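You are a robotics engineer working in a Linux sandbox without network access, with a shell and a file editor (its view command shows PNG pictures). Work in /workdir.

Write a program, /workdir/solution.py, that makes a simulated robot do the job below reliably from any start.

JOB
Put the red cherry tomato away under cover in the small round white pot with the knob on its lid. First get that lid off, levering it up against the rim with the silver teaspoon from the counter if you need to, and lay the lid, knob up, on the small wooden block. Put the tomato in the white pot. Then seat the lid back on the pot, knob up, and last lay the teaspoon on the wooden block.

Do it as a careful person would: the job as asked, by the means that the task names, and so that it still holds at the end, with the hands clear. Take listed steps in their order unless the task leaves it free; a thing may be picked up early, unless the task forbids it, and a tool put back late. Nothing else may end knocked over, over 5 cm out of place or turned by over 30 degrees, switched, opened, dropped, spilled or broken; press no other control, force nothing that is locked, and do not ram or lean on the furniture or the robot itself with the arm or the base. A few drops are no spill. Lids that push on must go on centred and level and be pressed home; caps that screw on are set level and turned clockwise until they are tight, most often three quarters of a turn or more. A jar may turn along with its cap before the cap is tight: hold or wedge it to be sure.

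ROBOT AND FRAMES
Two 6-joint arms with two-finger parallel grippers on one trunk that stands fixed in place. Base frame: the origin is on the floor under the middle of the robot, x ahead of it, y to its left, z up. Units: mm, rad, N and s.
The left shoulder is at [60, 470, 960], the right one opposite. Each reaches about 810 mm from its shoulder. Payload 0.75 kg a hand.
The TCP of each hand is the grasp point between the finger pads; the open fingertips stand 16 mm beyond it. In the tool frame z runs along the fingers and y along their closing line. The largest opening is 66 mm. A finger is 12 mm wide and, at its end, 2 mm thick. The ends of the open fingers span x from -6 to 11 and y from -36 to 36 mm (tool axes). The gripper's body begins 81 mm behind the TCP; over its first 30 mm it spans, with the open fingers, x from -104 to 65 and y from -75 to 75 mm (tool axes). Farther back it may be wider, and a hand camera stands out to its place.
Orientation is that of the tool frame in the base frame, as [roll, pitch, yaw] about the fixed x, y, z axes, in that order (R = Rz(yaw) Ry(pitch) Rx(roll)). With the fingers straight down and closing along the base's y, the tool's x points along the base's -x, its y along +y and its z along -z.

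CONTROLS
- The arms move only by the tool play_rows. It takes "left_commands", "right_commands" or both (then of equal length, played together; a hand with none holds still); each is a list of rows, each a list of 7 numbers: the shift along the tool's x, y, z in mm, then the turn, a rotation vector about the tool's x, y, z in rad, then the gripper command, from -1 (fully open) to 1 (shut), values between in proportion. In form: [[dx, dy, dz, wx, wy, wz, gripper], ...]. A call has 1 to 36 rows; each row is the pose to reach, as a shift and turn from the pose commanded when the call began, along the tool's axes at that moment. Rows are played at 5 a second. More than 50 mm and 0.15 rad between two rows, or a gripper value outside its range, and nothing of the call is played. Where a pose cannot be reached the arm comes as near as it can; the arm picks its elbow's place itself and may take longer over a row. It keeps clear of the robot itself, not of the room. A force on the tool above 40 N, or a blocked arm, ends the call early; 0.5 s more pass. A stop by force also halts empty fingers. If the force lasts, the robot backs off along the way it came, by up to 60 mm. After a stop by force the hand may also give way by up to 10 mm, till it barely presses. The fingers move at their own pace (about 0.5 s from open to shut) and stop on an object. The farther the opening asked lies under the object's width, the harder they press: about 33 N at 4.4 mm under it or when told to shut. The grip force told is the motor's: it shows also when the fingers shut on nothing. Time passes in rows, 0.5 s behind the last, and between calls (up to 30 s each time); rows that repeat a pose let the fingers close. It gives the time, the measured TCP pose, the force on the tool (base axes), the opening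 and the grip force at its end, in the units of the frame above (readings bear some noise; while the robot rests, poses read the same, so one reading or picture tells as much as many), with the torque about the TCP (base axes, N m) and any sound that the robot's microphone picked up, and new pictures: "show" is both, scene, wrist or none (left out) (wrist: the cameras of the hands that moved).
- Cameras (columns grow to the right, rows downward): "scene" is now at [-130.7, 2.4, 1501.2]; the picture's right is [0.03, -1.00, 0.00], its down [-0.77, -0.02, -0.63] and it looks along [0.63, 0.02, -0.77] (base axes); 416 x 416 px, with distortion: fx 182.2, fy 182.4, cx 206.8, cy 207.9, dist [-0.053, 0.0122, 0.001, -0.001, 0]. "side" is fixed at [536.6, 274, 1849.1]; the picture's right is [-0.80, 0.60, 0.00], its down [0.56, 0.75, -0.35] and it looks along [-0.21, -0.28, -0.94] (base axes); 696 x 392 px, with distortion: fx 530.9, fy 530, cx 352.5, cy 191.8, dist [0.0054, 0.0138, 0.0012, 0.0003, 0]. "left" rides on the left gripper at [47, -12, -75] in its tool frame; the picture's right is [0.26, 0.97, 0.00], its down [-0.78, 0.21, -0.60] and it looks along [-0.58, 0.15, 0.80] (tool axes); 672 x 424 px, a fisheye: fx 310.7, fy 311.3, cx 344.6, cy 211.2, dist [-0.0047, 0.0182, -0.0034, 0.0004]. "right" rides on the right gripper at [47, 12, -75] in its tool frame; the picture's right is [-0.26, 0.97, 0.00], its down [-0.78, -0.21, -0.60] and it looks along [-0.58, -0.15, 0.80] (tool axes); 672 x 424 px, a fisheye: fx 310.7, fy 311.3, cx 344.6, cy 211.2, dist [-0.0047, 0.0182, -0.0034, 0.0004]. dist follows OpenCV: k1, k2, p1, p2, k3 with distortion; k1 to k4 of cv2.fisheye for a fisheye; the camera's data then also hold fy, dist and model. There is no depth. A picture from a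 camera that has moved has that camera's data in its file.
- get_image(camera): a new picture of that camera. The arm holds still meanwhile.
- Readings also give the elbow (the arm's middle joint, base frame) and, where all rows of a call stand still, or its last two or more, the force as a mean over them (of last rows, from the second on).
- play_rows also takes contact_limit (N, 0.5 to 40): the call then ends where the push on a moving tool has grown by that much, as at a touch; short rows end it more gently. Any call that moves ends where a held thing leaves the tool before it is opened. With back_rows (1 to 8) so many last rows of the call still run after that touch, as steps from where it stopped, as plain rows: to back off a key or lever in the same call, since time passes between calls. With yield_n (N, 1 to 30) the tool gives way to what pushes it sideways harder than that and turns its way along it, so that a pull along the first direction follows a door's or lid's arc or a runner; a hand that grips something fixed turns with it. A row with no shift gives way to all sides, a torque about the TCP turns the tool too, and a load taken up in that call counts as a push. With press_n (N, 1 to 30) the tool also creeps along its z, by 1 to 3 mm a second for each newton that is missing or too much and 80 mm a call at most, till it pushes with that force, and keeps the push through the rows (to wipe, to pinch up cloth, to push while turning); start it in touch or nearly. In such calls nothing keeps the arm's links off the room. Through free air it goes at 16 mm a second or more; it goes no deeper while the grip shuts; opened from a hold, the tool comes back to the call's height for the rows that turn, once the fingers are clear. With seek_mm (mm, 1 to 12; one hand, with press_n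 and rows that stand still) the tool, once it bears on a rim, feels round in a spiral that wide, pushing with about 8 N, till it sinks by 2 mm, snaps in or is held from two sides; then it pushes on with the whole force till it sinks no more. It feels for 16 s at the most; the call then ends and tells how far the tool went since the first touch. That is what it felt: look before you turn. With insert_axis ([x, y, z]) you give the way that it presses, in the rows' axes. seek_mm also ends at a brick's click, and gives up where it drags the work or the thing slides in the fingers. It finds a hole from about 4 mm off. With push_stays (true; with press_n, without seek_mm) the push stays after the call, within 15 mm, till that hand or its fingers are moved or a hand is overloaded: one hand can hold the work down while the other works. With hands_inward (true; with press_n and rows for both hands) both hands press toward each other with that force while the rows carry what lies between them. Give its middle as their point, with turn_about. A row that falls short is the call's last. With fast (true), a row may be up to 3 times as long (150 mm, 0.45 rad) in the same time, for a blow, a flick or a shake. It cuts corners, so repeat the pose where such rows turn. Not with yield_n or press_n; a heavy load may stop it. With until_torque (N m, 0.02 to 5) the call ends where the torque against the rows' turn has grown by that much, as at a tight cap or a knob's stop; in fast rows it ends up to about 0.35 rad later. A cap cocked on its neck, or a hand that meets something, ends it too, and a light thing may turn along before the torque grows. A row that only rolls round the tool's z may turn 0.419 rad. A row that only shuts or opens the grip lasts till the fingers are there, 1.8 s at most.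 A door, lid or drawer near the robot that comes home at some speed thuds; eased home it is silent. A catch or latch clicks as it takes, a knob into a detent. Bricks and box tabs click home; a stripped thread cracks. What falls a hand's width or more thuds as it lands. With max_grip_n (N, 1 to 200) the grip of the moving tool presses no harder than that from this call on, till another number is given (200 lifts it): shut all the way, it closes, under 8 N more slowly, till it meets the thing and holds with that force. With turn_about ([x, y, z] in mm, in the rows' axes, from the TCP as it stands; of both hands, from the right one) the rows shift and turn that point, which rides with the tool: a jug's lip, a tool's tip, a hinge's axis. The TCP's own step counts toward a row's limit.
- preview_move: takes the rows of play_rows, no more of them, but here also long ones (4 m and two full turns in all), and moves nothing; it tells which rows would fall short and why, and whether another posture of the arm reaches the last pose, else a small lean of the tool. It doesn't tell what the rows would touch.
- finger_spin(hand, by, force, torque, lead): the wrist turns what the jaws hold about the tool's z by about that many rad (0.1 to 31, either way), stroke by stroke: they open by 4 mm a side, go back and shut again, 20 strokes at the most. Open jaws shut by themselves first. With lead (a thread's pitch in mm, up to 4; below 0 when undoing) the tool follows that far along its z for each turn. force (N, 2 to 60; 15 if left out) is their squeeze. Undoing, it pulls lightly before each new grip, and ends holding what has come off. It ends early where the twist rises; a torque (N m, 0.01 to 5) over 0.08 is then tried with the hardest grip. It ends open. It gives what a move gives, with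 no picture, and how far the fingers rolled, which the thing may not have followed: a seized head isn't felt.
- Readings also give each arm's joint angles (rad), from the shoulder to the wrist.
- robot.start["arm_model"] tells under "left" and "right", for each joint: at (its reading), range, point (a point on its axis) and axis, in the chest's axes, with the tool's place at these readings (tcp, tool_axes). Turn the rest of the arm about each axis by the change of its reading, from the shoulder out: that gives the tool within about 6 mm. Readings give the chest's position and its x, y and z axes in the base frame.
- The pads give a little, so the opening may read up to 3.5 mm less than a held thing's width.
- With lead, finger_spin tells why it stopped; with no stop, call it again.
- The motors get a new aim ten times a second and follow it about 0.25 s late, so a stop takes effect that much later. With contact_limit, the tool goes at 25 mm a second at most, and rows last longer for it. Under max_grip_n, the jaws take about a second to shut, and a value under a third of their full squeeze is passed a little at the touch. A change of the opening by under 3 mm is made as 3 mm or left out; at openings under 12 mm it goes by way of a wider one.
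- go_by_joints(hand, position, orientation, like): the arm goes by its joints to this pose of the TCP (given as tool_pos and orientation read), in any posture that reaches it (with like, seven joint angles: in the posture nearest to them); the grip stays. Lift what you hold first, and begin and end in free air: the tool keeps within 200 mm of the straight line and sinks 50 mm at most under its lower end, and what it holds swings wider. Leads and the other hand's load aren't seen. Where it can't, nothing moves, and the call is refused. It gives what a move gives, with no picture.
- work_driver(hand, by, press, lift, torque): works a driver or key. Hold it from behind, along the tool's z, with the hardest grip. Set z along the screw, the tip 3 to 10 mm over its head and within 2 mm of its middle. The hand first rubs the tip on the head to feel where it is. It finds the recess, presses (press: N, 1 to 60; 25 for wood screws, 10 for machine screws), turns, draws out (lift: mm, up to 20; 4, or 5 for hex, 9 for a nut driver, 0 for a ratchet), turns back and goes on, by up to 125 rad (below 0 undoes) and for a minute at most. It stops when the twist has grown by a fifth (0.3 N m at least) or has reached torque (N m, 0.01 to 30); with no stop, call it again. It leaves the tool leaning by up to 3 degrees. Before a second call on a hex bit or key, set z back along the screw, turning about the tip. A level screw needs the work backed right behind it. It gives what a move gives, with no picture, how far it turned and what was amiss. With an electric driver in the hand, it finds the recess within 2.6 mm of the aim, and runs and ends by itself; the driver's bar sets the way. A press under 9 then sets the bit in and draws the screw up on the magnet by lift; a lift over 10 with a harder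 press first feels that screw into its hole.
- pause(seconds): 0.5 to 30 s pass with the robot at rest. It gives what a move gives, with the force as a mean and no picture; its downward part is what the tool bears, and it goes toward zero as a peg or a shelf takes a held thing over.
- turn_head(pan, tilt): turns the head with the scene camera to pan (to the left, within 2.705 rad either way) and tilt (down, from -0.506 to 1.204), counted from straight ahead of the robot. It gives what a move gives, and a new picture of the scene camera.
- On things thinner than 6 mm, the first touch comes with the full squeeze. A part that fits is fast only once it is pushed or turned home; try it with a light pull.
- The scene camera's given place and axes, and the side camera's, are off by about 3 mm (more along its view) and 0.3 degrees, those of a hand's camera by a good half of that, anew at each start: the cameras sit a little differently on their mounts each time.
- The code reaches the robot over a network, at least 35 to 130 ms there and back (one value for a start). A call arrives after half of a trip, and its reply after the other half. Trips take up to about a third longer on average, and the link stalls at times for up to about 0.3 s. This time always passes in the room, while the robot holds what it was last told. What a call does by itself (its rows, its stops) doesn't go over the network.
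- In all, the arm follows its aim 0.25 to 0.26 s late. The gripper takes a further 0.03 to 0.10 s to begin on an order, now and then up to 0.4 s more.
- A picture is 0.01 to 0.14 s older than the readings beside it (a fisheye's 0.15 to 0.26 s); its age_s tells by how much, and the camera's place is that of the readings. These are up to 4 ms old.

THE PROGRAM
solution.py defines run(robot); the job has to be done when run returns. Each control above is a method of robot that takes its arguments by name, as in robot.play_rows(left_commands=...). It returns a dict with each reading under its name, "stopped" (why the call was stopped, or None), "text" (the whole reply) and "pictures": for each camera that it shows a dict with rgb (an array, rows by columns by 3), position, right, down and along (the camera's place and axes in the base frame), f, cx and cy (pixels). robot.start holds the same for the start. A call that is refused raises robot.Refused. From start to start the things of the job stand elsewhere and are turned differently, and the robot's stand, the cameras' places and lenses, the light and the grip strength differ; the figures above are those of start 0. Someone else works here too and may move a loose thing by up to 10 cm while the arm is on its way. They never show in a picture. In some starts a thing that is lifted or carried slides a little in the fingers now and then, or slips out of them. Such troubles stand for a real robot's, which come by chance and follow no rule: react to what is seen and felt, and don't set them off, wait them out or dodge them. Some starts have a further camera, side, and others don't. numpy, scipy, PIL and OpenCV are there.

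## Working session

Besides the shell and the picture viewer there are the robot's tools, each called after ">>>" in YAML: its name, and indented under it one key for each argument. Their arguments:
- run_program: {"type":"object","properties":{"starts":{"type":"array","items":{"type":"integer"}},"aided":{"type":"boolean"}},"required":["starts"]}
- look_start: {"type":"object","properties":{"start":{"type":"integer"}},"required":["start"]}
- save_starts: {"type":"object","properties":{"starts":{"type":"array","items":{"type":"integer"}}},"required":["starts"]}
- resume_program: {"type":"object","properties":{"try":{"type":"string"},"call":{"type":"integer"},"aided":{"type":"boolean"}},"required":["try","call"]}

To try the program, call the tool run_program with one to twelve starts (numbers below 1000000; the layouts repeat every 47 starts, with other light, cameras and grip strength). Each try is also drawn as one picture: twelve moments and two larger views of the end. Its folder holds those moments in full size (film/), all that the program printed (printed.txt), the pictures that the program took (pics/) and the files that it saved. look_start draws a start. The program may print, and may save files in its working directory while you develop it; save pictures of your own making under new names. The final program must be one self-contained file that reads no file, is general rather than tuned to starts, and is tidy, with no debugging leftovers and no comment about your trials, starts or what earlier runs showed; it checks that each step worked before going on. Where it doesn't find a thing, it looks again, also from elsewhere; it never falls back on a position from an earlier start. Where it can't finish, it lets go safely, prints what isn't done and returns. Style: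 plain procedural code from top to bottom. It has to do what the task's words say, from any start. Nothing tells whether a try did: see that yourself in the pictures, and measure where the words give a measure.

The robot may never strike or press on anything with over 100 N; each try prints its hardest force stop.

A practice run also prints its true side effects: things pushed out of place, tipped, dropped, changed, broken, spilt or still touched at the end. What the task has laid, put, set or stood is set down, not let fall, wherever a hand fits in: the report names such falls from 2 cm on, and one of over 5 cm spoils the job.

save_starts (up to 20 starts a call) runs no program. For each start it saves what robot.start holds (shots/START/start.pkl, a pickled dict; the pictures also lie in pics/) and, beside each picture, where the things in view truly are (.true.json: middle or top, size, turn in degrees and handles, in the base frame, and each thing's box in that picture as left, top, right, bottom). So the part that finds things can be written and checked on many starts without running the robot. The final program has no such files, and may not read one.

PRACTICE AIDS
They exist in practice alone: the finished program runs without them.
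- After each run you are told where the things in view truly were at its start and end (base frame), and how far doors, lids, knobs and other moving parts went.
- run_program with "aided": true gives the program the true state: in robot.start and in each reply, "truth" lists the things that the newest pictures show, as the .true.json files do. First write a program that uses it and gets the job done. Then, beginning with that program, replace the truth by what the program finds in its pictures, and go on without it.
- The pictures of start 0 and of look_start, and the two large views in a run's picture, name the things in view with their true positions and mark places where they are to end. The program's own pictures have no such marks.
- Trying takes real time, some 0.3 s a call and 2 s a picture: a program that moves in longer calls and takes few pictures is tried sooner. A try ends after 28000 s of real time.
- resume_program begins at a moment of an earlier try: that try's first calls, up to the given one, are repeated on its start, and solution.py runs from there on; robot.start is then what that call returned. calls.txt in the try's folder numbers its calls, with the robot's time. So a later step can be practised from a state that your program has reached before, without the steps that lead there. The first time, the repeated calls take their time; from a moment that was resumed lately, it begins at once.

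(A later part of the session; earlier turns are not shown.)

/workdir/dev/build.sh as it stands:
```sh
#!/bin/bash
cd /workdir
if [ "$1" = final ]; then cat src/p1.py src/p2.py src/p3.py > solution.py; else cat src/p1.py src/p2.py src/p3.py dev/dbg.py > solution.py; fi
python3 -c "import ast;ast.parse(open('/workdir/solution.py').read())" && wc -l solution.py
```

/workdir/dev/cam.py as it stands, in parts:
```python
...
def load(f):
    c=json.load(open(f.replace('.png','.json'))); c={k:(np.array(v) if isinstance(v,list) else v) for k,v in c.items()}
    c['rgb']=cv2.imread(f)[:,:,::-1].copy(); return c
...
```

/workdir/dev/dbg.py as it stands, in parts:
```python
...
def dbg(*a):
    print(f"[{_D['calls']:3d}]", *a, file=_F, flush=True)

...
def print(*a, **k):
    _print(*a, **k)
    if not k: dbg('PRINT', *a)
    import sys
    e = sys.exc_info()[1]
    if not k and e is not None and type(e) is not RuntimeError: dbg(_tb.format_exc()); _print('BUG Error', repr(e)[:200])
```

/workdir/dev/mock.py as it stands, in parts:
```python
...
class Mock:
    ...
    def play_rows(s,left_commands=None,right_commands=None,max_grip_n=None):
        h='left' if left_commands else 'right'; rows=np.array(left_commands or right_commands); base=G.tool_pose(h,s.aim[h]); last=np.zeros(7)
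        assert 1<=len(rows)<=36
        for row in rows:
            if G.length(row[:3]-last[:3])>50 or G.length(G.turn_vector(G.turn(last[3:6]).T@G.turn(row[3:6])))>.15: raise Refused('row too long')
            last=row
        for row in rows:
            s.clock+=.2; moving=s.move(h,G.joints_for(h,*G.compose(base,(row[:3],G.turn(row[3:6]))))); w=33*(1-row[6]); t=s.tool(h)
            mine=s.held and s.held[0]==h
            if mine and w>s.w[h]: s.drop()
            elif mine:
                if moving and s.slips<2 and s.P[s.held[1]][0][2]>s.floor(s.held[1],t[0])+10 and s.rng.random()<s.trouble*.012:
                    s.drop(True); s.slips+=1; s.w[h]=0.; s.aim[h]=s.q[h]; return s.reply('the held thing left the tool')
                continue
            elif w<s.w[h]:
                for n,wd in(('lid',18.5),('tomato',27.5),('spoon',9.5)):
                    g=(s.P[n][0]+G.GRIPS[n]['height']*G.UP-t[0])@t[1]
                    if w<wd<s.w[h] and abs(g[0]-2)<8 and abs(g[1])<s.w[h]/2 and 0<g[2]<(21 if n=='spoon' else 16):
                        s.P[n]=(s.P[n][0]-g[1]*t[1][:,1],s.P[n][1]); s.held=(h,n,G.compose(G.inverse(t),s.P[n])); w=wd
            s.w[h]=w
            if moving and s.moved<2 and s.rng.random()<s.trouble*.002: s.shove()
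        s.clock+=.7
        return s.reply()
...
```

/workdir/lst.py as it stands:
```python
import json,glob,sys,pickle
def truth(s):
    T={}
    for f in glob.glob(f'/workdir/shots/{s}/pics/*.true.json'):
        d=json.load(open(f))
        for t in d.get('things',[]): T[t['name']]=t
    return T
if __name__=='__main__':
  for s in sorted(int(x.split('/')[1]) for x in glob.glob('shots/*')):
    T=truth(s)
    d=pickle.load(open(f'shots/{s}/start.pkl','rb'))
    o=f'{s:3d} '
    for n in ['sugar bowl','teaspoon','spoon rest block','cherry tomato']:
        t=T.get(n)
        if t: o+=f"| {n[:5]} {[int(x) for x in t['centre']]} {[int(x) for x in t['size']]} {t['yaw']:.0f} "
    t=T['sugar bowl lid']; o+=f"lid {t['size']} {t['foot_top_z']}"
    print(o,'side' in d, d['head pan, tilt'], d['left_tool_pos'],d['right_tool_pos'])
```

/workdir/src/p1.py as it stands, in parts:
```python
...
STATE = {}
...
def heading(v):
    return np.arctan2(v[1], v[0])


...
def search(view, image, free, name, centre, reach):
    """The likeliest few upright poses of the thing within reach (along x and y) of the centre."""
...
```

```bash
cd /workdir; sed -i 's/abs(g\[0\]-2)<8 and/(abs(g[0]-2)<8 or n=="spoon" and abs(g[1])<8 and abs(((t[0]+17*t[1][:,2]-s.P[n][0])@s.P[n][1])[0])<65) and/; s/0<g\[2\]<(21 if n==.spoon. else 16)/(t[0][2]+17*t[1][2,2]-s.P[n][0][2]<8 if n=="spoon" else 0<g[2]<16)/' dev/mock.py; (timeout 570 python3 dev/mock.py 118,122,129,142,145,110,158,183,197,206,218,221 3 0 > /tmp/a.txt 2>&1 & timeout 570 python3 dev/mock.py 0:20 4 0.5 > /tmp/b.txt 2>&1; wait); cut -c1-400 /tmp/a.txt; echo; cut -c1-400 /tmp/b.txt; dev/build.sh
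```

```text
118 122 129 142 145 110 158 183 197 206 218 221 

0 1 2 3 4 5 6 7 8 9 10 11 12 13 14 15 16 17 18 
19 FAIL {'lid': 915.0, 'tomato': 923.0, 'spoon': 915.0} 149s real 19 ['slip lid 73->915']  ['no hand can reach the lid', 'no hand can reach the lid', 'no hand can reach the lid', 'no hand can reach the lid', 'no hand can reach the lid', 'seating the lid on the pot', 'laying the teaspoon on the block']
1267 solution.py
```

```bash
cd /workdir; cat > /tmp/d5.py <<'E'
import pickle,types,numpy as np
np.set_printoptions(suppress=True,precision=2)
G=types.ModuleType('g'); exec(''.join(open(f'/workdir/src/{p}.py').read() for p in ('p1','p2','p3')),G.__dict__)
D=pickle.load(open('/tmp/mock/m19/log.pkl','rb')); G.STATE.update(D['views'][-1]['state']); S=G.STATE
print({k:(v[0],round(np.degrees(G.heading(v[1][:,0])))) for k,v in S['poses'].items()}); print({k:v['centre'] for k,v in D['truth'].items()})
E
python3 /tmp/d5.py; grep -B6 -m1 "no hand" /tmp/mock/m19/dbg.txt | cut -c1-120
```

```text
{'pot': (array([438.9 , 130.13, 915.01]), -3), 'block': (array([376.52, 270.68, 914.89]), 106), 'spoon': (array([367.06, -51.7 , 914.84]), -161), 'crock': (array([596.29, -77.75, 915.  ]), 0)}
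{'sugar bowl': array([440., 130., 915.]), 'spoon rest block': array([377., 271., 915.]), 'cherry tomato': array([443.14, 143.64, 923.  ]), 'teaspoon': array([368. , -52. , 918.5]), 'sugar bowl lid': array([427.05, 256.27, 915.  ]), 'salt crock': array([600., -80., 915.])}
[ 63] VIEW 23 left [ 441.2  128.2 1059. ] lean 0
[ 63]    spoon  q0.98 s0.97 at [367.  -51.7 914.8] err [-1.   0.3 -0.2] 0deg 
[ 63]    pot    q0.99 s0.83 at [439.  130.1 915. ] err [-1.   0.1  0. ] 
[ 63]    lid    q0.92 s0.47 at [426.1 256.  915. ] err [-1.  -0.3  0. ] 
[ 63] PICK_UP lid pot
[ 63] CHOOSE lid pot inf left [0. 0.] 0
[ 63] PRINT seating the lid on the pot: no hand can reach the lid
```

>>> run_program:
  starts: [2,5,8,11,13,15,18,19,47,53,56,59]
  aided: true

```text
start 2: the program ran to its end; ended at 180 s after 91 calls; force stops 0; side effects: none; picture: runs/011_start2/film.png
truly, at the start (base frame, mm): sugar bowl lid middle [440.0, 38.0, 991.0], turned -90.0 degrees; spoon rest block middle [367.0, 261.0, 935.0], turned -21.0 degrees; cherry tomato middle [409.0, -138.0, 929.0], turned 37.0 degrees; sugar bowl middle [440.0, 38.0, 947.0], turned -90.0 degrees; teaspoon middle [335.0, 1.0, 918.0], turned -78.0 degrees; canister lid middle [600.0, -171.0, 1042.0], turned -90.0 degrees
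truly, at the end (base frame, mm): sugar bowl lid middle [444.0, 40.0, 991.0], turned -102.0 degrees; spoon rest block middle [369.0, 265.0, 935.0], turned -20.0 degrees; cherry tomato middle [449.0, 50.0, 937.0], turned 99.0 degrees; sugar bowl middle [444.0, 40.0, 947.0], turned -103.0 degrees; teaspoon middle [374.0, 264.0, 958.0], turned -19.0 degrees; front right burner knob middle [228.0, 570.0, 855.0], turned to 0.0 degrees (shut 0.0, open 180.0); back right burner knob middle [228.0, 670.0, 855.0], turned to 0.0 degrees (shut 0.0, open 180.0); canister lid middle [600.0, -171.0, 1042.0], turned -90.0 degrees
truly, parts that move: front right burner knob turns from 0 (shut) to 180 (open) degrees: 0 at the start, 0 to 0 on the way, 0 at the end; back right burner knob turns from 0 (shut) to 180 (open) degrees: 0 at the start, 0 to 0 on the way, 0 at the end; wide chest top drawer slides from 0 (shut) to 418 (open) mm: 0 at the start, 0 to 0 on the way, 0 at the end

start 5: the program ran to its end; ended at 188 s after 90 calls; force stops 0; side effects: none; picture: runs/011_start5/film.png
truly, at the start (base frame, mm): sugar bowl lid middle [464.0, 100.0, 991.0], turned -90.0 degrees; spoon rest block middle [411.0, 239.0, 935.0], turned -82.0 degrees; cherry tomato middle [452.0, -187.0, 929.0], turned -98.0 degrees; sugar bowl middle [464.0, 100.0, 947.0], turned -90.0 degrees; teaspoon middle [379.0, 13.0, 918.0], turned -99.0 degrees
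truly, at the end (base frame, mm): sugar bowl lid middle [464.0, 99.0, 991.0], turned -91.0 degrees; spoon rest block middle [414.0, 239.0, 935.0], turned -82.0 degrees; cherry tomato middle [482.0, 99.0, 937.0], turned 118.0 degrees; sugar bowl middle [464.0, 100.0, 947.0], turned -90.0 degrees; teaspoon middle [415.0, 240.0, 958.0], turned 99.0 degrees; front right burner knob middle [278.0, 570.0, 855.0], turned to 0.0 degrees (shut 0.0, open 180.0); back right burner knob middle [278.0, 670.0, 855.0], turned to 0.0 degrees (shut 0.0, open 180.0)
truly, parts that move: front right burner knob turns from 0 (shut) to 180 (open) degrees: 0 at the start, 0 to 0 on the way, 0 at the end; back right burner knob turns from 0 (shut) to 180 (open) degrees: 0 at the start, 0 to 0 on the way, 0 at the end; wide chest top drawer slides from 0 (shut) to 418 (open) mm: 0 at the start, 0 to 0 on the way, 0 at the end

start 8: the program ran to its end; ended at 180 s after 96 calls; force stops 0; side effects: none; picture: runs/011_start8/film.png
truly, at the start (base frame, mm): sugar bowl lid middle [490.0, 93.0, 991.0], turned -90.0 degrees; spoon rest block middle [504.0, 311.0, 935.0], turned 162.0 degrees; cherry tomato middle [400.0, -131.0, 929.0], turned 114.0 degrees; sugar bowl middle [490.0, 93.0, 947.0], turned -90.0 degrees; teaspoon middle [400.0, 23.0, 918.0], turned -90.0 degrees
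truly, at the end (base frame, mm): sugar bowl lid middle [494.0, 91.0, 991.0], turned -95.0 degrees; spoon rest block middle [503.0, 307.0, 935.0], turned 162.0 degrees; cherry tomato middle [499.0, 84.0, 937.0], turned 130.0 degrees; sugar bowl middle [493.0, 91.0, 947.0], turned -91.0 degrees; teaspoon middle [508.0, 306.0, 958.0], turned -18.0 degrees; front right burner knob middle [278.0, 620.0, 855.0], turned to 0.0 degrees (shut 0.0, open 180.0); back right burner knob middle [278.0, 720.0, 855.0], turned to 0.0 degrees (shut 0.0, open 180.0)
truly, parts that move: front right burner knob turns from 0 (shut) to 180 (open) degrees: 0 at the start, 0 to 0 on the way, 0 at the end; back right burner knob turns from 0 (shut) to 180 (open) degrees: 0 at the start, 0 to 0 on the way, 0 at the end; wide chest top drawer slides from 0 (shut) to 418 (open) mm: 0 at the start, 0 to 0 on the way, 0 at the end
seating the lid on the pot: the lid has not gone into the pot's mouth

start 11: the program ran to its end; ended at 202 s after 103 calls; force stops 0; side effects: none; picture: runs/011_start11/film.png
truly, at the start (base frame, mm): sugar bowl lid middle [451.0, 100.0, 991.0], turned -90.0 degrees; spoon rest block middle [490.0, 280.0, 935.0], turned -166.0 degrees; cherry tomato middle [520.0, -146.0, 929.0], turned -9.0 degrees; sugar bowl middle [451.0, 100.0, 947.0], turned -90.0 degrees; teaspoon middle [390.0, -34.0, 918.0], turned -54.0 degrees; canister lid middle [611.0, -109.0, 1042.0], turned -90.0 degrees
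truly, at the end (base frame, mm): sugar bowl lid middle [452.0, 100.0, 991.0], turned -88.0 degrees; spoon rest block middle [490.0, 280.0, 935.0], turned -167.0 degrees; cherry tomato middle [459.0, 110.0, 937.0], turned 15.0 degrees; sugar bowl middle [451.0, 100.0, 947.0], turned -90.0 degrees; teaspoon middle [491.0, 280.0, 958.0], turned 13.0 degrees; front right burner knob middle [278.0, 570.0, 855.0], turned to 0.0 degrees (shut 0.0, open 180.0); back right burner knob middle [278.0, 670.0, 855.0], turned to 0.0 degrees (shut 0.0, open 180.0)
truly, parts that move: front right burner knob turns from 0 (shut) to 180 (open) degrees: 0 at the start, 0 to 0 on the way, 0 at the end; back right burner knob turns from 0 (shut) to 180 (open) degrees: 0 at the start, 0 to 0 on the way, 0 at the end; wide chest top drawer slides from 0 (shut) to 418 (open) mm: 0 at the start, 0 to 0 on the way, 0 at the end
seating the lid on the pot: the left arm was stopped: stopped in row 8 (left hand): the held thing left the tool; the commanded pose is now the measured one

start 13: the program ran to its end; ended at 179 s after 88 calls; force stops 0; side effects: none; picture: runs/011_start13/film.png
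truly, at the start (base frame, mm): sugar bowl lid middle [465.0, 100.0, 991.0], turned -90.0 degrees; spoon rest block middle [456.0, 290.0, 935.0], turned -85.0 degrees; cherry tomato middle [490.0, -54.0, 929.0], turned -38.0 degrees; sugar bowl middle [465.0, 100.0, 947.0], turned -90.0 degrees; teaspoon middle [400.0, -43.0, 918.0], turned -58.0 degrees; front right burner knob middle [278.0, 570.0, 855.0], turned to 0.0 degrees (shut 0.0, open 180.0)
truly, at the end (base frame, mm): sugar bowl lid middle [465.0, 99.0, 991.0], turned -89.0 degrees; spoon rest block middle [456.0, 290.0, 935.0], turned -85.0 degrees; cherry tomato middle [473.0, 95.0, 937.0], turned -6.0 degrees; sugar bowl middle [465.0, 100.0, 947.0], turned -90.0 degrees; teaspoon middle [458.0, 287.0, 958.0], turned -85.0 degrees; front right burner knob middle [278.0, 570.0, 855.0], turned to 0.0 degrees (shut 0.0, open 180.0); back right burner knob middle [278.0, 670.0, 855.0], turned to 0.0 degrees (shut 0.0, open 180.0)
truly, parts that move: front right burner knob turns from 0 (shut) to 180 (open) degrees: 0 at the start, 0 to 0 on the way, 0 at the end; back right burner knob turns from 0 (shut) to 180 (open) degrees: 0 at the start, 0 to 0 on the way, 0 at the end; wide chest top drawer slides from 0 (shut) to 418 (open) mm: 0 at the start, 0 to 0 on the way, 0 at the end; wide chest middle drawer slides from 0 (shut) to 418 (open) mm: 0 at the start, 0 to 0 on the way, 0 at the end

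start 15: the program ran to its end; ended at 440 s after 223 calls; force stops 0; side effects: none; picture: runs/011_start15/film.png
truly, at the start (base frame, mm): sugar bowl lid middle [415.0, 100.0, 991.0], turned -90.0 degrees; spoon rest block middle [452.0, 280.0, 935.0], turned 168.0 degrees; cherry tomato middle [364.0, -84.0, 929.0], turned 92.0 degrees; sugar bowl middle [415.0, 100.0, 947.0], turned -90.0 degrees; teaspoon middle [325.0, 30.0, 918.0], turned -90.0 degrees
truly, at the end (base frame, mm): sugar bowl lid middle [426.0, 166.0, 935.0], turned 46.0 degrees; spoon rest block middle [452.0, 280.0, 935.0], turned 168.0 degrees; cherry tomato middle [407.0, 100.0, 937.0], turned 112.0 degrees; sugar bowl middle [411.0, 95.0, 947.0], turned -87.0 degrees; teaspoon middle [325.0, 30.0, 918.0], turned -90.0 degrees; front right burner knob middle [228.0, 570.0, 855.0], turned to 0.0 degrees (shut 0.0, open 180.0); back right burner knob middle [228.0, 670.0, 855.0], turned to 0.0 degrees (shut 0.0, open 180.0)
truly, parts that move: front right burner knob turns from 0 (shut) to 180 (open) degrees: 0 at the start, 0 to 0 on the way, 0 at the end; back right burner knob turns from 0 (shut) to 180 (open) degrees: 0 at the start, 0 to 0 on the way, 0 at the end; wide chest top drawer slides from 0 (shut) to 418 (open) mm: 0 at the start, 0 to 0 on the way, 0 at the end; wide chest middle drawer slides from 0 (shut) to 418 (open) mm: 0 at the start, 0 to 0 on the way, 0 at the end
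seating the lid on the pot: the left arm was stopped: stopped in row 6 (left hand): the held thing left the tool; the commanded pose is now the measured one
seating the lid on the pot: the fingers have missed the lid
seating the lid on the pot: the fingers have missed the lid
seating the lid on the pot: the fingers have missed the lid
seating the lid on the pot: the fingers have missed the lid
seating the lid on the pot: the fingers have missed the lid
not done: seating the lid on the pot
not done: laying the teaspoon on the block

start 18: the program ran to its end; ended at 175 s after 88 calls; force stops 0; side effects: none; picture: runs/011_start18/film.png
truly, at the start (base frame, mm): sugar bowl lid middle [440.0, 90.0, 991.0], turned -90.0 degrees; spoon rest block middle [380.0, 288.0, 935.0], turned 85.0 degrees; cherry tomato middle [369.0, -307.0, 929.0], turned 39.0 degrees; sugar bowl middle [440.0, 90.0, 947.0], turned -90.0 degrees; teaspoon middle [326.0, 15.0, 918.0], turned 97.0 degrees
truly, at the end (base frame, mm): sugar bowl lid middle [441.0, 91.0, 991.0], turned -102.0 degrees; spoon rest block middle [375.0, 288.0, 935.0], turned 84.0 degrees; cherry tomato middle [454.0, 105.0, 939.0], turned 72.0 degrees; sugar bowl middle [441.0, 91.0, 947.0], turned -88.0 degrees; teaspoon middle [378.0, 289.0, 958.0], turned 84.0 degrees; front right burner knob middle [228.0, 620.0, 855.0], turned to 0.0 degrees (shut 0.0, open 180.0); back right burner knob middle [228.0, 720.0, 855.0], turned to 0.0 degrees (shut 0.0, open 180.0)
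truly, parts that move: front right burner knob turns from 0 (shut) to 180 (open) degrees: 0 at the start, 0 to 0 on the way, 0 at the end; back right burner knob turns from 0 (shut) to 180 (open) degrees: 0 at the start, 0 to 0 on the way, 0 at the end; wide chest top drawer slides from 0 (shut) to 418 (open) mm: 0 at the start, 0 to 0 on the way, 0 at the end

start 19: the program ran to its end; ended at 217 s after 102 calls; force stops 0; side effects: none; picture: runs/011_start19/film.png
truly, at the start (base frame, mm): sugar bowl lid middle [440.0, 130.0, 991.0], turned -90.0 degrees; spoon rest block middle [377.0, 271.0, 935.0], turned -74.0 degrees; cherry tomato middle [375.0, -144.0, 929.0], turned 116.0 degrees; sugar bowl middle [440.0, 130.0, 947.0], turned -90.0 degrees; teaspoon middle [368.0, -52.0, 918.0], turned -161.0 degrees
truly, at the end (base frame, mm): sugar bowl lid middle [442.0, 128.0, 991.0], turned -79.0 degrees; spoon rest block middle [373.0, 270.0, 935.0], turned -74.0 degrees; cherry tomato middle [437.0, 133.0, 937.0], turned 138.0 degrees; sugar bowl middle [442.0, 128.0, 947.0], turned -89.0 degrees; teaspoon middle [375.0, 269.0, 958.0], turned -74.0 degrees; front right burner knob middle [228.0, 570.0, 855.0], turned to 0.0 degrees (shut 0.0, open 180.0); back right burner knob middle [228.0, 670.0, 855.0], turned to 0.0 degrees (shut 0.0, open 180.0)
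truly, parts that move: front right burner knob turns from 0 (shut) to 180 (open) degrees: 0 at the start, 0 to 0 on the way, 0 at the end; back right burner knob turns from 0 (shut) to 180 (open) degrees: 0 at the start, 0 to 0 on the way, 0 at the end; wide chest top drawer slides from 0 (shut) to 418 (open) mm: 0 at the start, 0 to 0 on the way, 0 at the end; wide chest middle drawer slides from 0 (shut) to 418 (open) mm: 0 at the start, 0 to 0 on the way, 0 at the end

start 47: the program ran to its end; ended at 187 s after 98 calls; force stops 2, the hardest at 40 N; side effects: none; picture: runs/011_start47/film.png
truly, at the start (base frame, mm): sugar bowl lid middle [490.0, 29.0, 991.0], turned -90.0 degrees; spoon rest block middle [441.0, 204.0, 935.0], turned 8.0 degrees; cherry tomato middle [532.0, -206.0, 929.0], turned 57.0 degrees; sugar bowl middle [490.0, 29.0, 947.0], turned -90.0 degrees; teaspoon middle [400.0, -41.0, 918.0], turned -90.0 degrees
truly, at the end (base frame, mm): sugar bowl lid middle [493.0, 32.0, 991.0], turned -86.0 degrees; spoon rest block middle [442.0, 202.0, 935.0], turned 8.0 degrees; cherry tomato middle [507.0, 46.0, 939.0], turned 78.0 degrees; sugar bowl middle [494.0, 33.0, 947.0], turned -87.0 degrees; teaspoon middle [446.0, 201.0, 958.0], turned 8.0 degrees; front right burner knob middle [278.0, 520.0, 855.0], turned to 0.0 degrees (shut 0.0, open 180.0); back right burner knob middle [278.0, 620.0, 855.0], turned to 0.0 degrees (shut 0.0, open 180.0)
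truly, parts that move: front right burner knob turns from 0 (shut) to 180 (open) degrees: 0 at the start, 0 to 0 on the way, 0 at the end; back right burner knob turns from 0 (shut) to 180 (open) degrees: 0 at the start, 0 to 0 on the way, 0 at the end; wide chest top drawer slides from 0 (shut) to 418 (open) mm: 0 at the start, 0 to 0 on the way, 0 at the end; wide chest middle drawer slides from 0 (shut) to 418 (open) mm: 0 at the start, 0 to 0 on the way, 0 at the end
laying the teaspoon on the block: the left arm was stopped: stopped in row 8 (left hand): the force on the tool passed its limit at 40 N (the readings are from after the stop); the commanded pose is now the measured one
laying the teaspoon on the block: the left arm was stopped: stopped in row 3 (left hand): the force on the tool passed its limit at 40 N (the readings are from after the stop); the commanded pose is now the measured one

start 53: the program ran to its end; ended at 262 s after 128 calls; force stops 0; side effects: none; picture: runs/011_start53/film.png
truly, at the start (base frame, mm): sugar bowl lid middle [540.0, 75.0, 991.0], turned -90.0 degrees; spoon rest block middle [495.0, 233.0, 935.0], turned 1.0 degrees; cherry tomato middle [551.0, -139.0, 929.0], turned 4.0 degrees; sugar bowl middle [540.0, 75.0, 947.0], turned -90.0 degrees; teaspoon middle [476.0, -61.0, 918.0], turned 104.0 degrees; canister lid middle [700.0, -135.0, 1042.0], turned -90.0 degrees
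truly, at the end (base frame, mm): sugar bowl lid middle [538.0, 75.0, 991.0], turned -83.0 degrees; spoon rest block middle [495.0, 229.0, 935.0], turned 2.0 degrees; cherry tomato middle [551.0, 63.0, 938.0], turned 20.0 degrees; sugar bowl middle [539.0, 75.0, 947.0], turned -90.0 degrees; teaspoon middle [496.0, 231.0, 958.0], turned 173.0 degrees; front right burner knob middle [328.0, 520.0, 855.0], turned to 0.0 degrees (shut 0.0, open 180.0); back right burner knob middle [328.0, 620.0, 855.0], turned to 0.0 degrees (shut 0.0, open 180.0)
truly, parts that move: front right burner knob turns from 0 (shut) to 180 (open) degrees: 0 at the start, 0 to 0 on the way, 0 at the end; back right burner knob turns from 0 (shut) to 180 (open) degrees: 0 at the start, 0 to 0 on the way, 0 at the end; wide chest top drawer slides from 0 (shut) to 418 (open) mm: 0 at the start, 0 to 0 on the way, 0 at the end; wide chest middle drawer slides from 0 (shut) to 418 (open) mm: 0 at the start, 0 to 0 on the way, 0 at the end

start 56: the program ran to its end; ended at 189 s after 90 calls; force stops 0; side effects: none; picture: runs/011_start56/film.png
truly, at the start (base frame, mm): sugar bowl lid middle [490.0, 74.0, 991.0], turned -90.0 degrees; spoon rest block middle [469.0, 257.0, 935.0], turned -101.0 degrees; cherry tomato middle [481.0, -192.0, 929.0], turned 168.0 degrees; sugar bowl middle [490.0, 74.0, 947.0], turned -90.0 degrees; teaspoon middle [439.0, -44.0, 918.0], turned -175.0 degrees
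truly, at the end (base frame, mm): sugar bowl lid middle [491.0, 74.0, 991.0], turned -88.0 degrees; spoon rest block middle [469.0, 257.0, 935.0], turned -101.0 degrees; cherry tomato middle [489.0, 80.0, 937.0], turned 119.0 degrees; sugar bowl middle [490.0, 74.0, 947.0], turned -90.0 degrees; teaspoon middle [470.0, 253.0, 958.0], turned 78.0 degrees; front right burner knob middle [278.0, 570.0, 855.0], turned to 0.0 degrees (shut 0.0, open 180.0); back right burner knob middle [278.0, 670.0, 855.0], turned to 0.0 degrees (shut 0.0, open 180.0)
truly, parts that move: front right burner knob turns from 0 (shut) to 180 (open) degrees: 0 at the start, 0 to 0 on the way, 0 at the end; back right burner knob turns from 0 (shut) to 180 (open) degrees: 0 at the start, 0 to 0 on the way, 0 at the end; wide chest top drawer slides from 0 (shut) to 418 (open) mm: 0 at the start, 0 to 0 on the way, 0 at the end; wide chest middle drawer slides from 0 (shut) to 418 (open) mm: 0 at the start, 0 to 0 on the way, 0 at the end

start 59: the program ran to its end; ended at 208 s after 103 calls; force stops 0; side effects: none; picture: runs/011_start59/film.png
truly, at the start (base frame, mm): sugar bowl lid middle [440.0, 131.0, 991.0], turned -90.0 degrees; spoon rest block middle [400.0, 272.0, 935.0], turned -108.0 degrees; cherry tomato middle [493.0, -69.0, 929.0], turned 171.0 degrees; sugar bowl middle [440.0, 131.0, 947.0], turned -90.0 degrees; teaspoon middle [380.0, -27.0, 918.0], turned -140.0 degrees; canister lid middle [600.0, -79.0, 1042.0], turned -90.0 degrees
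truly, at the end (base frame, mm): sugar bowl lid middle [441.0, 130.0, 991.0], turned -84.0 degrees; spoon rest block middle [405.0, 270.0, 935.0], turned -108.0 degrees; cherry tomato middle [435.0, 136.0, 937.0], turned -170.0 degrees; sugar bowl middle [441.0, 131.0, 947.0], turned -90.0 degrees; teaspoon middle [405.0, 270.0, 958.0], turned -108.0 degrees; front right burner knob middle [228.0, 570.0, 855.0], turned to 0.0 degrees (shut 0.0, open 180.0); back right burner knob middle [228.0, 670.0, 855.0], turned to 0.0 degrees (shut 0.0, open 180.0)
truly, parts that move: front right burner knob turns from 0 (shut) to 180 (open) degrees: 0 at the start, 0 to 0 on the way, 0 at the end; back right burner knob turns from 0 (shut) to 180 (open) degrees: 0 at the start, 0 to 0 on the way, 0 at the end; wide chest top drawer slides from 0 (shut) to 418 (open) mm: 0 at the start, 0 to 0 on the way, 0 at the end; wide chest middle drawer slides from 0 (shut) to 418 (open) mm: 0 at the start, 0 to 0 on the way, 0 at the end
```

```bash
cd /workdir; grep -n "HOLD lid\|PRINT\|CHOOSE lid\|fingers left 0" runs/011_start15/dbg.txt | cut -c1-165 | head -24; echo; grep -n "HOLD lid\|PRINT\|CHOOSE lid\|  lid " runs/011_start11/dbg.txt | cut -c1-165 | head -24; grep -B5 -A6 "STOPPED" runs/011_start15/dbg.txt | cut -c1-200|head -14
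```

```text
8:[  2] CHOOSE lid block 0.18 left [0. 5.] 0
23:[  9]   fingers left 0 -> 18.6 f 22.4
26:[ 11]    HOLD lid q0.89 s0.37 grip pt [ 1.7 -1.9  9.2] up [-0.079  0.02  -0.997] tilt 1.1 at [412.1 100.  997.7] err [-0.7  1.3  0.7] w 18.6
31:[ 14]    HOLD lid q0.95 s0.58 grip pt [ 1.6 -2.7  8.7] up [-0.096  0.015 -0.995] tilt 1.0 at [ 392.   171.4 1015.8] err [-0.8  0.2  0.8] w 18.6
38:[ 16]    HOLD lid q0.97 s0.71 grip pt [ 1.6 -2.8  8.7] up [-0.091 -0.005 -0.996] tilt 1.1 at [453.2 280.9 978.1] err [-0.1  0.6  0.1] w 18.6
65:[ 29]   fingers left 0 -> 27.0 f 4.8
92:[ 43] CHOOSE lid pot 0.19 left [0. 5.] 0
106:[ 50]   fingers left 0 -> 18.6 f 22.0
109:[ 52]    HOLD lid q0.96 s0.72 grip pt [ 2.1 -1.4  7.4] up [-0.092  0.011 -0.996] tilt 0.7 at [454.7 279.1 980.5] err [ 1.9 -0.8  0.5] w 18.6
113:[ 54] PRINT seating the lid on the pot: the left arm was stopped: stopped in row 6 (left hand): the held thing left the tool; the commanded pose is now the measu
125:[ 61] CHOOSE lid pot 0.31 left [65.  5.] 0
146:[ 71]   fingers left 0 -> 0.0 f 0.2
147:[ 71] PRINT seating the lid on the pot: the fingers have missed the lid
192:[ 98] CHOOSE lid pot 0.18 left [0. 5.] 0
207:[108]   fingers left 0 -> 0.0 f 0.1
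208:[108] PRINT seating the lid on the pot: the fingers have missed the lid
252:[135] CHOOSE lid pot 0.22 left [-20.   5.] 0
265:[144]   fingers left 0 -> 0.0 f 2.7
266:[144] PRINT seating the lid on the pot: the fingers have missed the lid
310:[171] CHOOSE lid pot 0.23 left [20.  5.] 0
324:[181]   fingers left 0 -> 0.0 f 0.0
325:[181] PRINT seating the lid on the pot: the fingers have missed the lid
370:[208] CHOOSE lid pot 0.26 left [40.  5.] 0
382:[217]   fingers left 0 -> 0.0 f 4.3

8:[  2] CHOOSE lid block 0.54 left [ 0. 10.] 0
24:[ 11]    HOLD lid q0.89 s0.37 grip pt [ 2.3 -1.6  8.1] up [-0.156  0.012 -0.988] tilt 1.1 at [456.4  99.5 998.1] err [6.2 0.8 0.1] w 18.6
29:[ 14]    HOLD lid q0.95 s0.57 grip pt [ 2.  -1.9  6.9] up [-0.169  0.011 -0.986] tilt 0.9 at [ 434.9  171.2 1015.6] err [6.1 1.1 0.6] w 18.6
35:[ 16]    HOLD lid q0.96 s0.72 grip pt [ 2.1 -2.7  7.2] up [-0.161  0.    -0.987] tilt 0.9 at [497.9 279.7 976.3] err [3.7 1.7 0.3] w 18.6
46:[ 21]    lid    q0.99 s0.91 at [496.8 281.4 955.1] err [4.8 1.4 0.1] 
74:[ 36]    lid    q0.87 s0.65 at [496.9 280.7 955. ] err [ 4.9  0.7 -0. ] 
79:[ 38]    lid    q0.77 s0.63 at [497.5 281.4 955. ] err [5.5 1.5 0. ] 
94:[ 47] CHOOSE lid pot 0.43 left [ 0. 10.] 0
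98:[ 50]    lid    q0.98 s0.89 at [496.5 280.9 955.2] err [4.5 1.  0.2] 
104:[ 52]    lid    q0.97 s0.93 at [496.1 280.9 955.3] err [4.1 1.  0.3] 
110:[ 55] PRINT seating the lid on the pot: the left arm was stopped: stopped in row 8 (left hand): the held thing left the tool; the commanded pose is now the measu
120:[ 62]    lid    q0.89 s1.00 at [503.8 280.9 954.8] err [11.8  0.9 -0.2] 
122:[ 62] CHOOSE lid pot 0.42 left [ 0. 10.] 0
126:[ 65]    lid    q0.99 s0.92 at [498.3 281.5 954.8] err [ 6.3  1.5 -0.2] 
132:[ 67]    lid    q0.99 s0.94 at [496.7 281.2 954.9] err [ 4.8  1.2 -0.1] 
139:[ 71]    HOLD lid q0.96 s0.71 grip pt [ 1.7 -0.3  6.9] up [-0.165  0.011 -0.986] tilt 0.2 at [495.1 279.8 977.6] err [4.1 0.9 0.6] w 18.4
144:[ 74]    HOLD lid q0.96 s0.71 grip pt [ 1.7 -0.4  6.9] up [-0.162  0.009 -0.987] tilt 0.3 at [496.8 226.2 999.1] err [3.8 1.1 0.1] w 18.4
150:[ 76]    HOLD lid q0.86 s0.35 grip pt [ 2.4 -0.6  7.2] up [-0.155  0.007 -0.988] tilt 0.5 at [455.7 101.1 995.6] err [4.5 1.1 0.6] w 18.4
156:[ 78]    HOLD lid None grip pt [ 2.4 -0.6  7.2] up [-0.155  0.007 -0.988] tilt 0.6 at [456.2 100.5 973. ] err [4.  0.6 0. ] w 18.6
[ 51]   move left n5 to [ 456.9  279.5 1019.8] e [ 0.   0.4 -0.2] dq [ 0  4 -5  2  7 -2] s [ 1 -1 -1  1  1 -1] F [ -1.   1. -10.]
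[ 52] VIEW 19 left [ 456.9  279.9 1019.6] lean 5
[ 52]    HOLD lid q0.96 s0.72 grip pt [ 2.1 -1.4  7.4] up [-0.092  0.011 -0.996] tilt 0.7 at [454.7 279.1 980.5] err [ 1.9 -0.8  0.5] w 18.6
[ 52] LINE_UP lid pot
[ 53] VIEW 20 left [ 456.9  279.9 1019.6] lean 5
[ 54]    STOPPED stopped in row 6 (left hand): the held thing left the tool; the commanded pose is now the measured one | clock: 109.9 left_tool_pos: [460.4, 225.8, 1041.1] left_orientation: [-3.084, 
[ 54] PRINT seating the lid on the pot: the left arm was stopped: stopped in row 6 (left hand): the held thing left the tool; the commanded pose is now the measured one
[ 54] RECOVER
[ 55]   fingers left 20 -> 20.0 f 0.0
[ 56]   move left n6 to [ 464.1  223.5 1073.7] e [-1.5  0.6  8.2] dq [  2 -16  -2  -6   0   1] s [-1  1 -1 -1  1  1] F [-17.  10. -13.]
[ 58] VIEWS_AROUND
[ 59]   move left n12 to [ 290.   451.2 1155. ] e [-0.3 -0.6  1.1] dq [-5 -1 -3  3  2  3] s [ 1 -1  1  1  1  1] F [ 9. -1.  6.]
```

```bash
cd /workdir; cat dev/sheet.py; grep "VIEW" runs/011_start15/dbg.txt | cut -c1-70 | sed -n 17,36p
```

```text
import sys,pickle,cv2,numpy as np
# usage: sheet.py run out ncols scale [ids]
run,out,nc,sc=sys.argv[1],sys.argv[2],int(sys.argv[3]),float(sys.argv[4])
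ims=[]
def one(run,i,D):
    v=D['views'][i]; im=cv2.imdecode(v['png'],1)[:,:,::-1].copy()
    k=min(672/im.shape[1],424/im.shape[0])*sc
    im=cv2.resize(im,None,fx=k,fy=k,interpolation=cv2.INTER_AREA if k<1 else cv2.INTER_CUBIC)
    for n,px,ok in v['fits']:
        for p in px:
            if np.all(abs(p)<5000): cv2.circle(im,tuple(((p+.5)*k-.5).round().astype(int).tolist()),0 if sc<1.2 else 1,(0,255,0) if ok else (255,0,255),-1)
    c=np.zeros((int(424*sc)+1,int(672*sc)+1,3),np.uint8); c[:im.shape[0],:im.shape[1]]=im
    cv2.putText(c,f"{run[:14]} {i} {v['camera'][0]}",(4,14),0,.45,(0,255,255)); return c
if run=='-':
    for a in sys.argv[5:]:
        r,ids=a.split(':'); D=pickle.load(open(f'/workdir/runs/{r}/log.pkl','rb'))
        ims+=[one(r,int(i),D) for i in ids.split(',')]
else:
    D=pickle.load(open(f'/workdir/runs/{run}/log.pkl','rb'))
    ims=[one(run,i,D) for i in ([int(a) for a in sys.argv[5:]] or range(len(D['views'])))]
while len(ims)%nc: ims.append(0*ims[0])
cv2.imwrite(out,np.vstack([np.hstack(ims[i:i+nc]) for i in range(0,len(ims),nc)]))
[ 43] VIEW 16 left [ 463.6  112.6 1069.5] lean 20
[ 46] VIEW 17 left [ 413.9  300.2 1092.2] lean 5
[ 48] VIEW 18 left [ 453.3  281.1 1029.6] lean 5
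[ 52] VIEW 19 left [ 456.9  279.9 1019.6] lean 5
[ 53] VIEW 20 left [ 456.9  279.9 1019.6] lean 5
[ 58] VIEWS_AROUND
[ 61] VIEW 21 scene
[ 64] VIEW 22 left [ 439.6  144.6 1050.9] lean 5
[ 65] VIEW 23 scene
[ 67] VIEW 24 left [475.6 163.1 989.6] lean 5
[ 68] VIEW 25 scene
[ 75] VIEWS_AROUND
[ 78] VIEW 26 scene
[ 79] VIEW 27 left [ 293.3  458.2 1153.9] lean 4
[ 81] VIEW 28 left [ 466.9  111.2 1069. ] lean 20
[ 82] VIEW 29 left [ 470.7  115.2 1067.5] lean 20
[ 84] VIEW 30 left [ 473.6  269.2 1064.4] lean 0
[ 86] VIEW 31 left [ 442.6  351.5 1130.6] lean 0
[ 88] VIEW 32 left [ 351.8  197.9 1130.2] lean 0
[ 90] VIEW 33 left [ 241.1  113.8 1130.5] lean 0
```

```bash
cd /workdir; sed -n 118,146p runs/011_start15/dbg.txt | cut -c1-130; python3 dev/sheet.py 011_start15 /tmp/s.png 3 0.75 21 22 24 28 30 32
```

```text
[ 59]   move left n12 to [ 290.   451.2 1155. ] e [-0.3 -0.6  1.1] dq [-5 -1 -3  3  2  3] s [ 1 -1  1  1  1  1] F [ 9. -1.  6.]
[ 61] VIEW 21 scene
[ 61]    pot    q1.00 s1.00 at [414.8  97.8 914.9] err [-0.2 -1.2  0.4] 
[ 61]    block  q1.00 s1.00 at [453.1 279.2 914.7] err [ 1.1 -0.8 -0.3] -1deg 
[ 61]    spoon  q0.91 s1.00 at [322.8  30.2 914.9] err [-2.2  0.2  0.4] -1deg 
[ 61]    lid    q0.66 s0.61 at [478.1 166.1 915. ] err [ 20.1 -16.9  -2. ] 
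[ 61] PICK_UP lid pot
[ 61] CHOOSE lid pot 0.31 left [65.  5.] 0
[ 62]   fingers left 48 -> 48.0 f 0.0
[ 63]   move left n15 to [ 439.4  144.6 1051. ] e [ 0.2  0.  -0.2] dq [ 1  2 -3 -2  2  2] s [-1  1 -1  1  1 -1] F [-16.  16. -10.]
[ 64] VIEW 22 left [ 439.6  144.6 1050.9] lean 5
[ 64]    block  q0.94 s0.71 at [453.1 279.3 914.7] err [ 1.1 -0.7 -0.3] -1deg 
[ 64]    pot    q0.90 s0.39 at [414.6  97.7 915. ] err [-0.4 -1.4  0.5] 
[ 65] VIEW 23 scene
[ 65]    block  q1.00 s1.00 at [453.1 279.2 914.7] err [ 1.1 -0.8 -0.3] -1deg 
[ 65]    spoon  q0.91 s1.00 at [322.7  30.1 914.9] err [-2.3  0.1  0.4] -1deg 
[ 65]    pot    q0.98 s0.81 at [414.5  97.7 915. ] err [-0.5 -1.4  0.5] 
[ 65]    lid    q0.66 s0.59 at [477.9 165.2 915. ] err [ 19.9 -17.8  -2. ] 
[ 66]   move left n3 to [476.3 164.3 989.5] e [-0.7 -1.2  0.1] dq [-2  3 -6 -1  6 -1] s [ 1  1  1 -1 -1  1] F [ 5. -5.  7.]
[ 67] VIEW 24 left [475.6 163.1 989.6] lean 5
[ 67]    block  q0.92 s0.65 at [452.9 279.4 914.6] err [ 0.9 -0.6 -0.4] -1deg 
[ 68] VIEW 25 scene
[ 68]    block  q1.00 s1.00 at [452.8 279.3 914.6] err [ 0.8 -0.7 -0.4] -1deg 
[ 68]    spoon  q0.90 s1.00 at [322.5  30.2 914.9] err [-2.5  0.2  0.4] -1deg 
[ 68]    pot    q0.98 s0.79 at [414.2  97.6 915. ] err [-0.8 -1.4  0.5] 
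[ 68]    lid    q0.60 s0.57 at [478.  163.9 915. ] err [ 20.  -19.1  -2. ] 
[ 69]   move left n6 to [479.1 164.5 954.6] e [ 7.   6.1 10. ] dq [ 14 -13  -9   9   0  10] s [ 1  1  1 -1 -1  1] F [14. -3. 17.]
[ 70]   move left n4 to [474.9 160.8 948.6] e [1.6 0.9 1. ] dq [ 2  0 -4  4  1  2] s [-1  1  1 -1 -1 -1] F [-0.  2.  5.]
[ 71]   fingers left 0 -> 0.0 f 0.2
```

View /tmp/s.png

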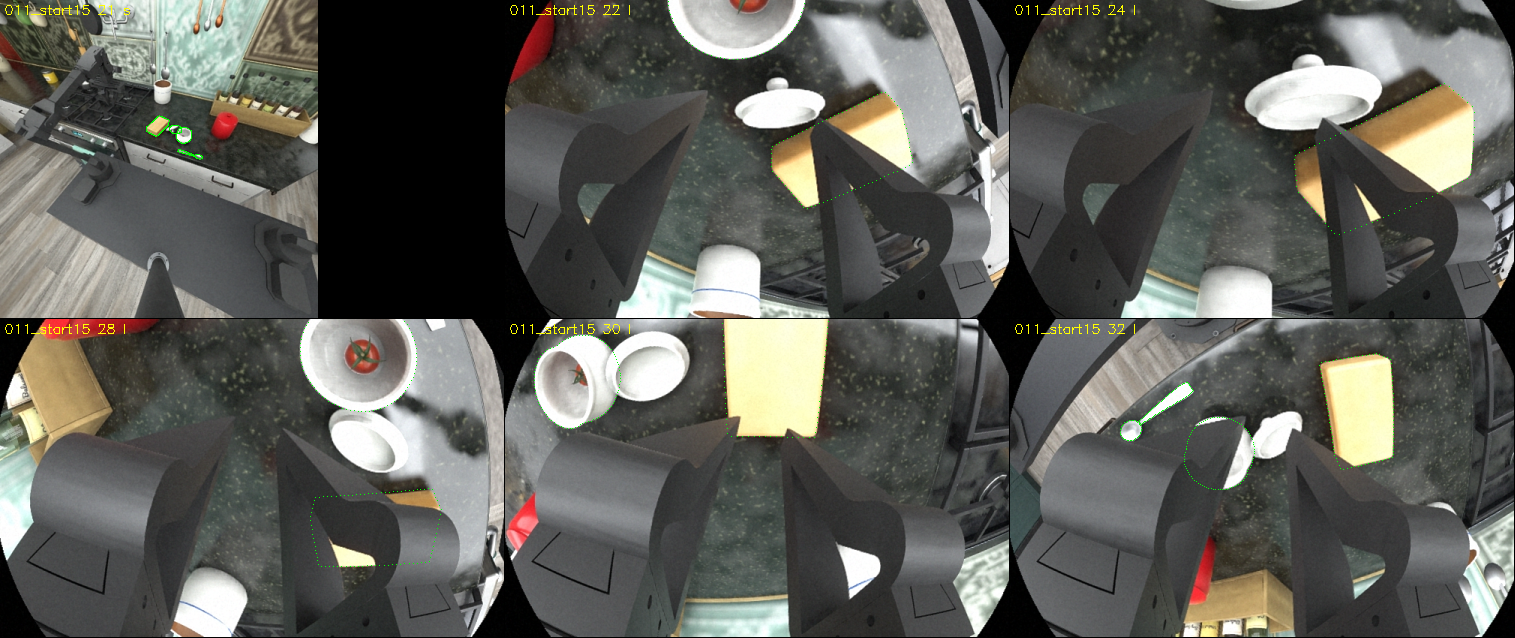

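```bash
cd /workdir; sed -n 47,57p runs/011_start15/calls.txt | cut -c1-260; echo; sed -n 52,57p runs/011_start11/calls.txt | cut -c1-200; grep -n "STOPPED" runs/0{08,10,11}_*/dbg.txt | cut -c1-150
```

```text
47 99.2 s play_rows
48 99.2 s get_image
49 101.9 s play_rows
50 105.1 s play_rows
51 107.5 s play_rows
52 107.5 s get_image
53 107.7 s get_image
54 109.9 s play_rows
55 111.5 s play_rows
56 113.8 s play_rows
57 114.6 s go_by_joints

52 110.7 s get_image
53 113.3 s play_rows
54 116.3 s play_rows
55 118.7 s play_rows
56 120.7 s play_rows
57 123.5 s play_rows
runs/008_start0/dbg.txt:78:[ 37]    STOPPED stopped in row 12 (right hand): the held thing left the tool; the commanded pose is now the measured one |
runs/008_start2/dbg.txt:138:[ 75]    STOPPED stopped in row 6 (left hand): the held thing left the tool; the commanded pose is now the measured one | 
runs/010_start6/dbg.txt:153:[ 78]    STOPPED stopped in row 11 (right hand): the held thing left the tool; the commanded pose is now the measured one 
runs/011_start11/dbg.txt:109:[ 55]    STOPPED stopped in row 8 (left hand): the held thing left the tool; the commanded pose is now the measured one |
runs/011_start15/dbg.txt:112:[ 54]    STOPPED stopped in row 6 (left hand): the held thing left the tool; the commanded pose is now the measured one |
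runs/011_start47/dbg.txt:148:[ 78]    STOPPED stopped in row 8 (left hand): the force on the tool passed its limit at 40 N (the readings are from afte
runs/011_start47/dbg.txt:154:[ 83]    STOPPED stopped in row 3 (left hand): the force on the tool passed its limit at 40 N (the readings are from afte
```

```bash
cd /workdir; cat > dev/slides.py <<'E'
import sys,glob,re
# per run: in-hand depth sequence for each carry
for d in sorted(glob.glob(f'/workdir/runs/{sys.argv[1]}_start*')):
    o=[]; 
    for l in open(d+'/dbg.txt'):
        if 'PICK_UP' in l: o.append(' |'+l.split()[-2][0]+':')
        m=re.search(r'HOLD \w+ q([\d.]+).*grip pt \[([^\]]*)\]',l)
        if m and float(m[1])>.55: o.append(' %.0f'%float(m[2].split()[2]))
        if 'STOPPED' in l: o.append(' OUT' if 'held thing' in l else ' STOP')
    print(d.split('/')[-1][:16].ljust(14),''.join(o))
E
python3 dev/slides.py 008; python3 dev/slides.py 010; python3 dev/slides.py 011
```

```text
008_start0      |l: 8 8 8 |t: 10 11 16 OUT
008_start1      |l: 8 8 8 |t: 11 11 11 |l: 8 9 9 |s: 18 |s: 16 17
008_start12     |l: 10 10 11 |t: 6 8 7 |l: 9 9 9 |s: 19 |s: 14 14 14
008_start2      |l: 8 10 10 |t: 8 8 9 |l: 8 9 9 |s: 13 OUT |s: 14 16 17
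008_start4      |l: 7 7 7 |t: 12 12 13 |l: 7 6 7 |s: 12 12 12 13 11 11
008_start9      |l: 8 8 8 |t: 7 8 7 |l: 8 8 8 |s: |s: 17 16
010_start10     |l: 7 7 7 |t: 0 0 |l: 7 7 6 6 |s: |s: 15 16
010_start14     |l: 7 7 8 |t: 5 |t: |l: 8 8 7 |s: 17 18 19
010_start16     |l: 5 5 5 |t: 6 7 |l: 7 7 7 |s: 22 22
010_start17     |l: 6 6 6 |t: 5 5 5 |l: 8 7 8 |s: 19 20 21
010_start3      |l: 9 9 9 |t: 8 9 |l: 8 8 8 |s: 21 |s: 16 16
010_start4      |l: 3 4 4 |t: 8 9 8 |l: 7 7 7 |s: 11 13 14
010_start6      |l: 7 7 7 |t: 1 0 |l: 9 9 9 |s: OUT |s: 19 |s: 18 19
010_start7      |l: 7 7 8 |t: 7 7 7 |l: 8 8 8 |s: 18 19
011_start11     |l: 8 7 7 |t: -2 -0 |l: OUT |l: 7 7 7 |s: 16 18
011_start13     |l: 5 5 5 |t: 6 7 7 |l: 6 5 6 |s: 15 15 16
011_start15     |l: 9 9 9 |t: 6 4 |l: 7 OUT |l: |l: |l: |l: |l:
011_start18     |l: 6 6 6 |t: 8 8 8 |l: 8 8 8 |s: 15 15 16
011_start19     |l: 10 10 10 |t: 5 3 |l: 7 7 7 |s: 21 |s: 15 15 16
011_start2      |l: 7 8 8 |t: 9 9 10 |l: 10 16 16 17 |s: 14 14 16
011_start47     |l: 8 8 8 |t: 6 7 9 |l: 8 8 8 |s: 16 STOP STOP 15
011_start5      |l: 7 6 6 |t: 6 6 |l: 8 9 9 |s: 15 15 16
011_start53     |l: 10 10 10 |t: -0 3 |t: -2 -4 |l: 8 8 8 |s: 16 |s: 18 18
011_start56     |l: 5 5 5 |t: 5 5 |l: 6 6 6 |s: 17
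011_start59     |l: 9 12 16 |t: 5 4 |l: 7 8 7 |s: |s: 15 15 16
011_start8      |l: 7 6 7 |t: 3 2 |l: 8 9 8 8 7 8 7 |s: 14 14 14
```

```bash
cd /workdir; cat > solution.py <<'E'
import numpy as np
def run(robot):
    def show(r): print(r['clock'], r['left_gripper_width'], r['left_grip_force'], np.round(r['left_tool_pos']), (r['stopped'] or '')[:70])
    r = robot.play_rows(left_commands=[[0,0,0,0,0,0,1]]*8, max_grip_n=200); show(r)
    r = robot.play_rows(left_commands=[[0,0,-min(28,4*k),0,0,0,1] for k in range(1,10)]); show(r)
    r = robot.play_rows(left_commands=[[0,-12*k,-2*k,0,0,0,1] for k in range(1,10)]); show(r)
    r = robot.play_rows(left_commands=[[0,12*k,0,0,0,0,1] for k in range(1,10)]); show(r)
    r = robot.play_rows(left_commands=[[0,-12*k,0,0,0,0,1] for k in range(1,10)]); show(r)
E
```

```text
(no output)
```

>>> resume_program:
  try: "011_start15"
  call: 49

```text
start 15: the program ran to its end; ended at 114 s after 5 calls; force stops 0; side effects: none; picture: runs/012_start15/film.png
truly, at the start (base frame, mm): sugar bowl lid middle [415.0, 100.0, 991.0], turned -90.0 degrees; spoon rest block middle [452.0, 280.0, 935.0], turned 168.0 degrees; cherry tomato middle [364.0, -84.0, 929.0], turned 92.0 degrees; sugar bowl middle [415.0, 100.0, 947.0], turned -90.0 degrees; teaspoon middle [325.0, 30.0, 918.0], turned -90.0 degrees
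truly, at the end (base frame, mm): sugar bowl lid middle [419.0, 222.0, 953.0], turned -55.0 degrees; spoon rest block middle [452.0, 280.0, 935.0], turned 168.0 degrees; cherry tomato middle [411.0, 103.0, 937.0], turned 108.0 degrees; sugar bowl middle [415.0, 99.0, 947.0], turned -91.0 degrees; teaspoon middle [325.0, 30.0, 918.0], turned -90.0 degrees; wide chest top drawer middle [537.0, 30.0, 766.0], slid to 0.0 (shut 0.0, open 418.0); canister lid middle [575.0, -109.0, 1042.0], turned -90.0 degrees; salt crock middle [575.0, -109.0, 974.0], turned -90.0 degrees; utensil crock middle [780.0, 380.0, 980.0], turned -90.0 degrees; front right burner knob middle [228.0, 570.0, 855.0], turned to 0.0 degrees (shut 0.0, open 180.0)
truly, parts that move: front right burner knob turns from 0 (shut) to 180 (open) degrees: 0 at the start, 0 to 0 on the way, 0 at the end; back right burner knob turns from 0 (shut) to 180 (open) degrees: 0 at the start, 0 to 0 on the way, 0 at the end; wide chest top drawer slides from 0 (shut) to 418 (open) mm: 0 at the start, 0 to 0 on the way, 0 at the end
104.3 18.4 32.6 [452. 281. 998.] 
106.7 18.4 33.3 [ 449.  282. 1012.] 
109.3 0.0 26.0 [ 405.  203. 1038.] stopped in row 8 (left hand): the held thing left the tool; the comman
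111.7 0.0 25.4 [ 456.  298. 1027.] 
114.0 0.0 25.7 [ 404.  205. 1035.]
```

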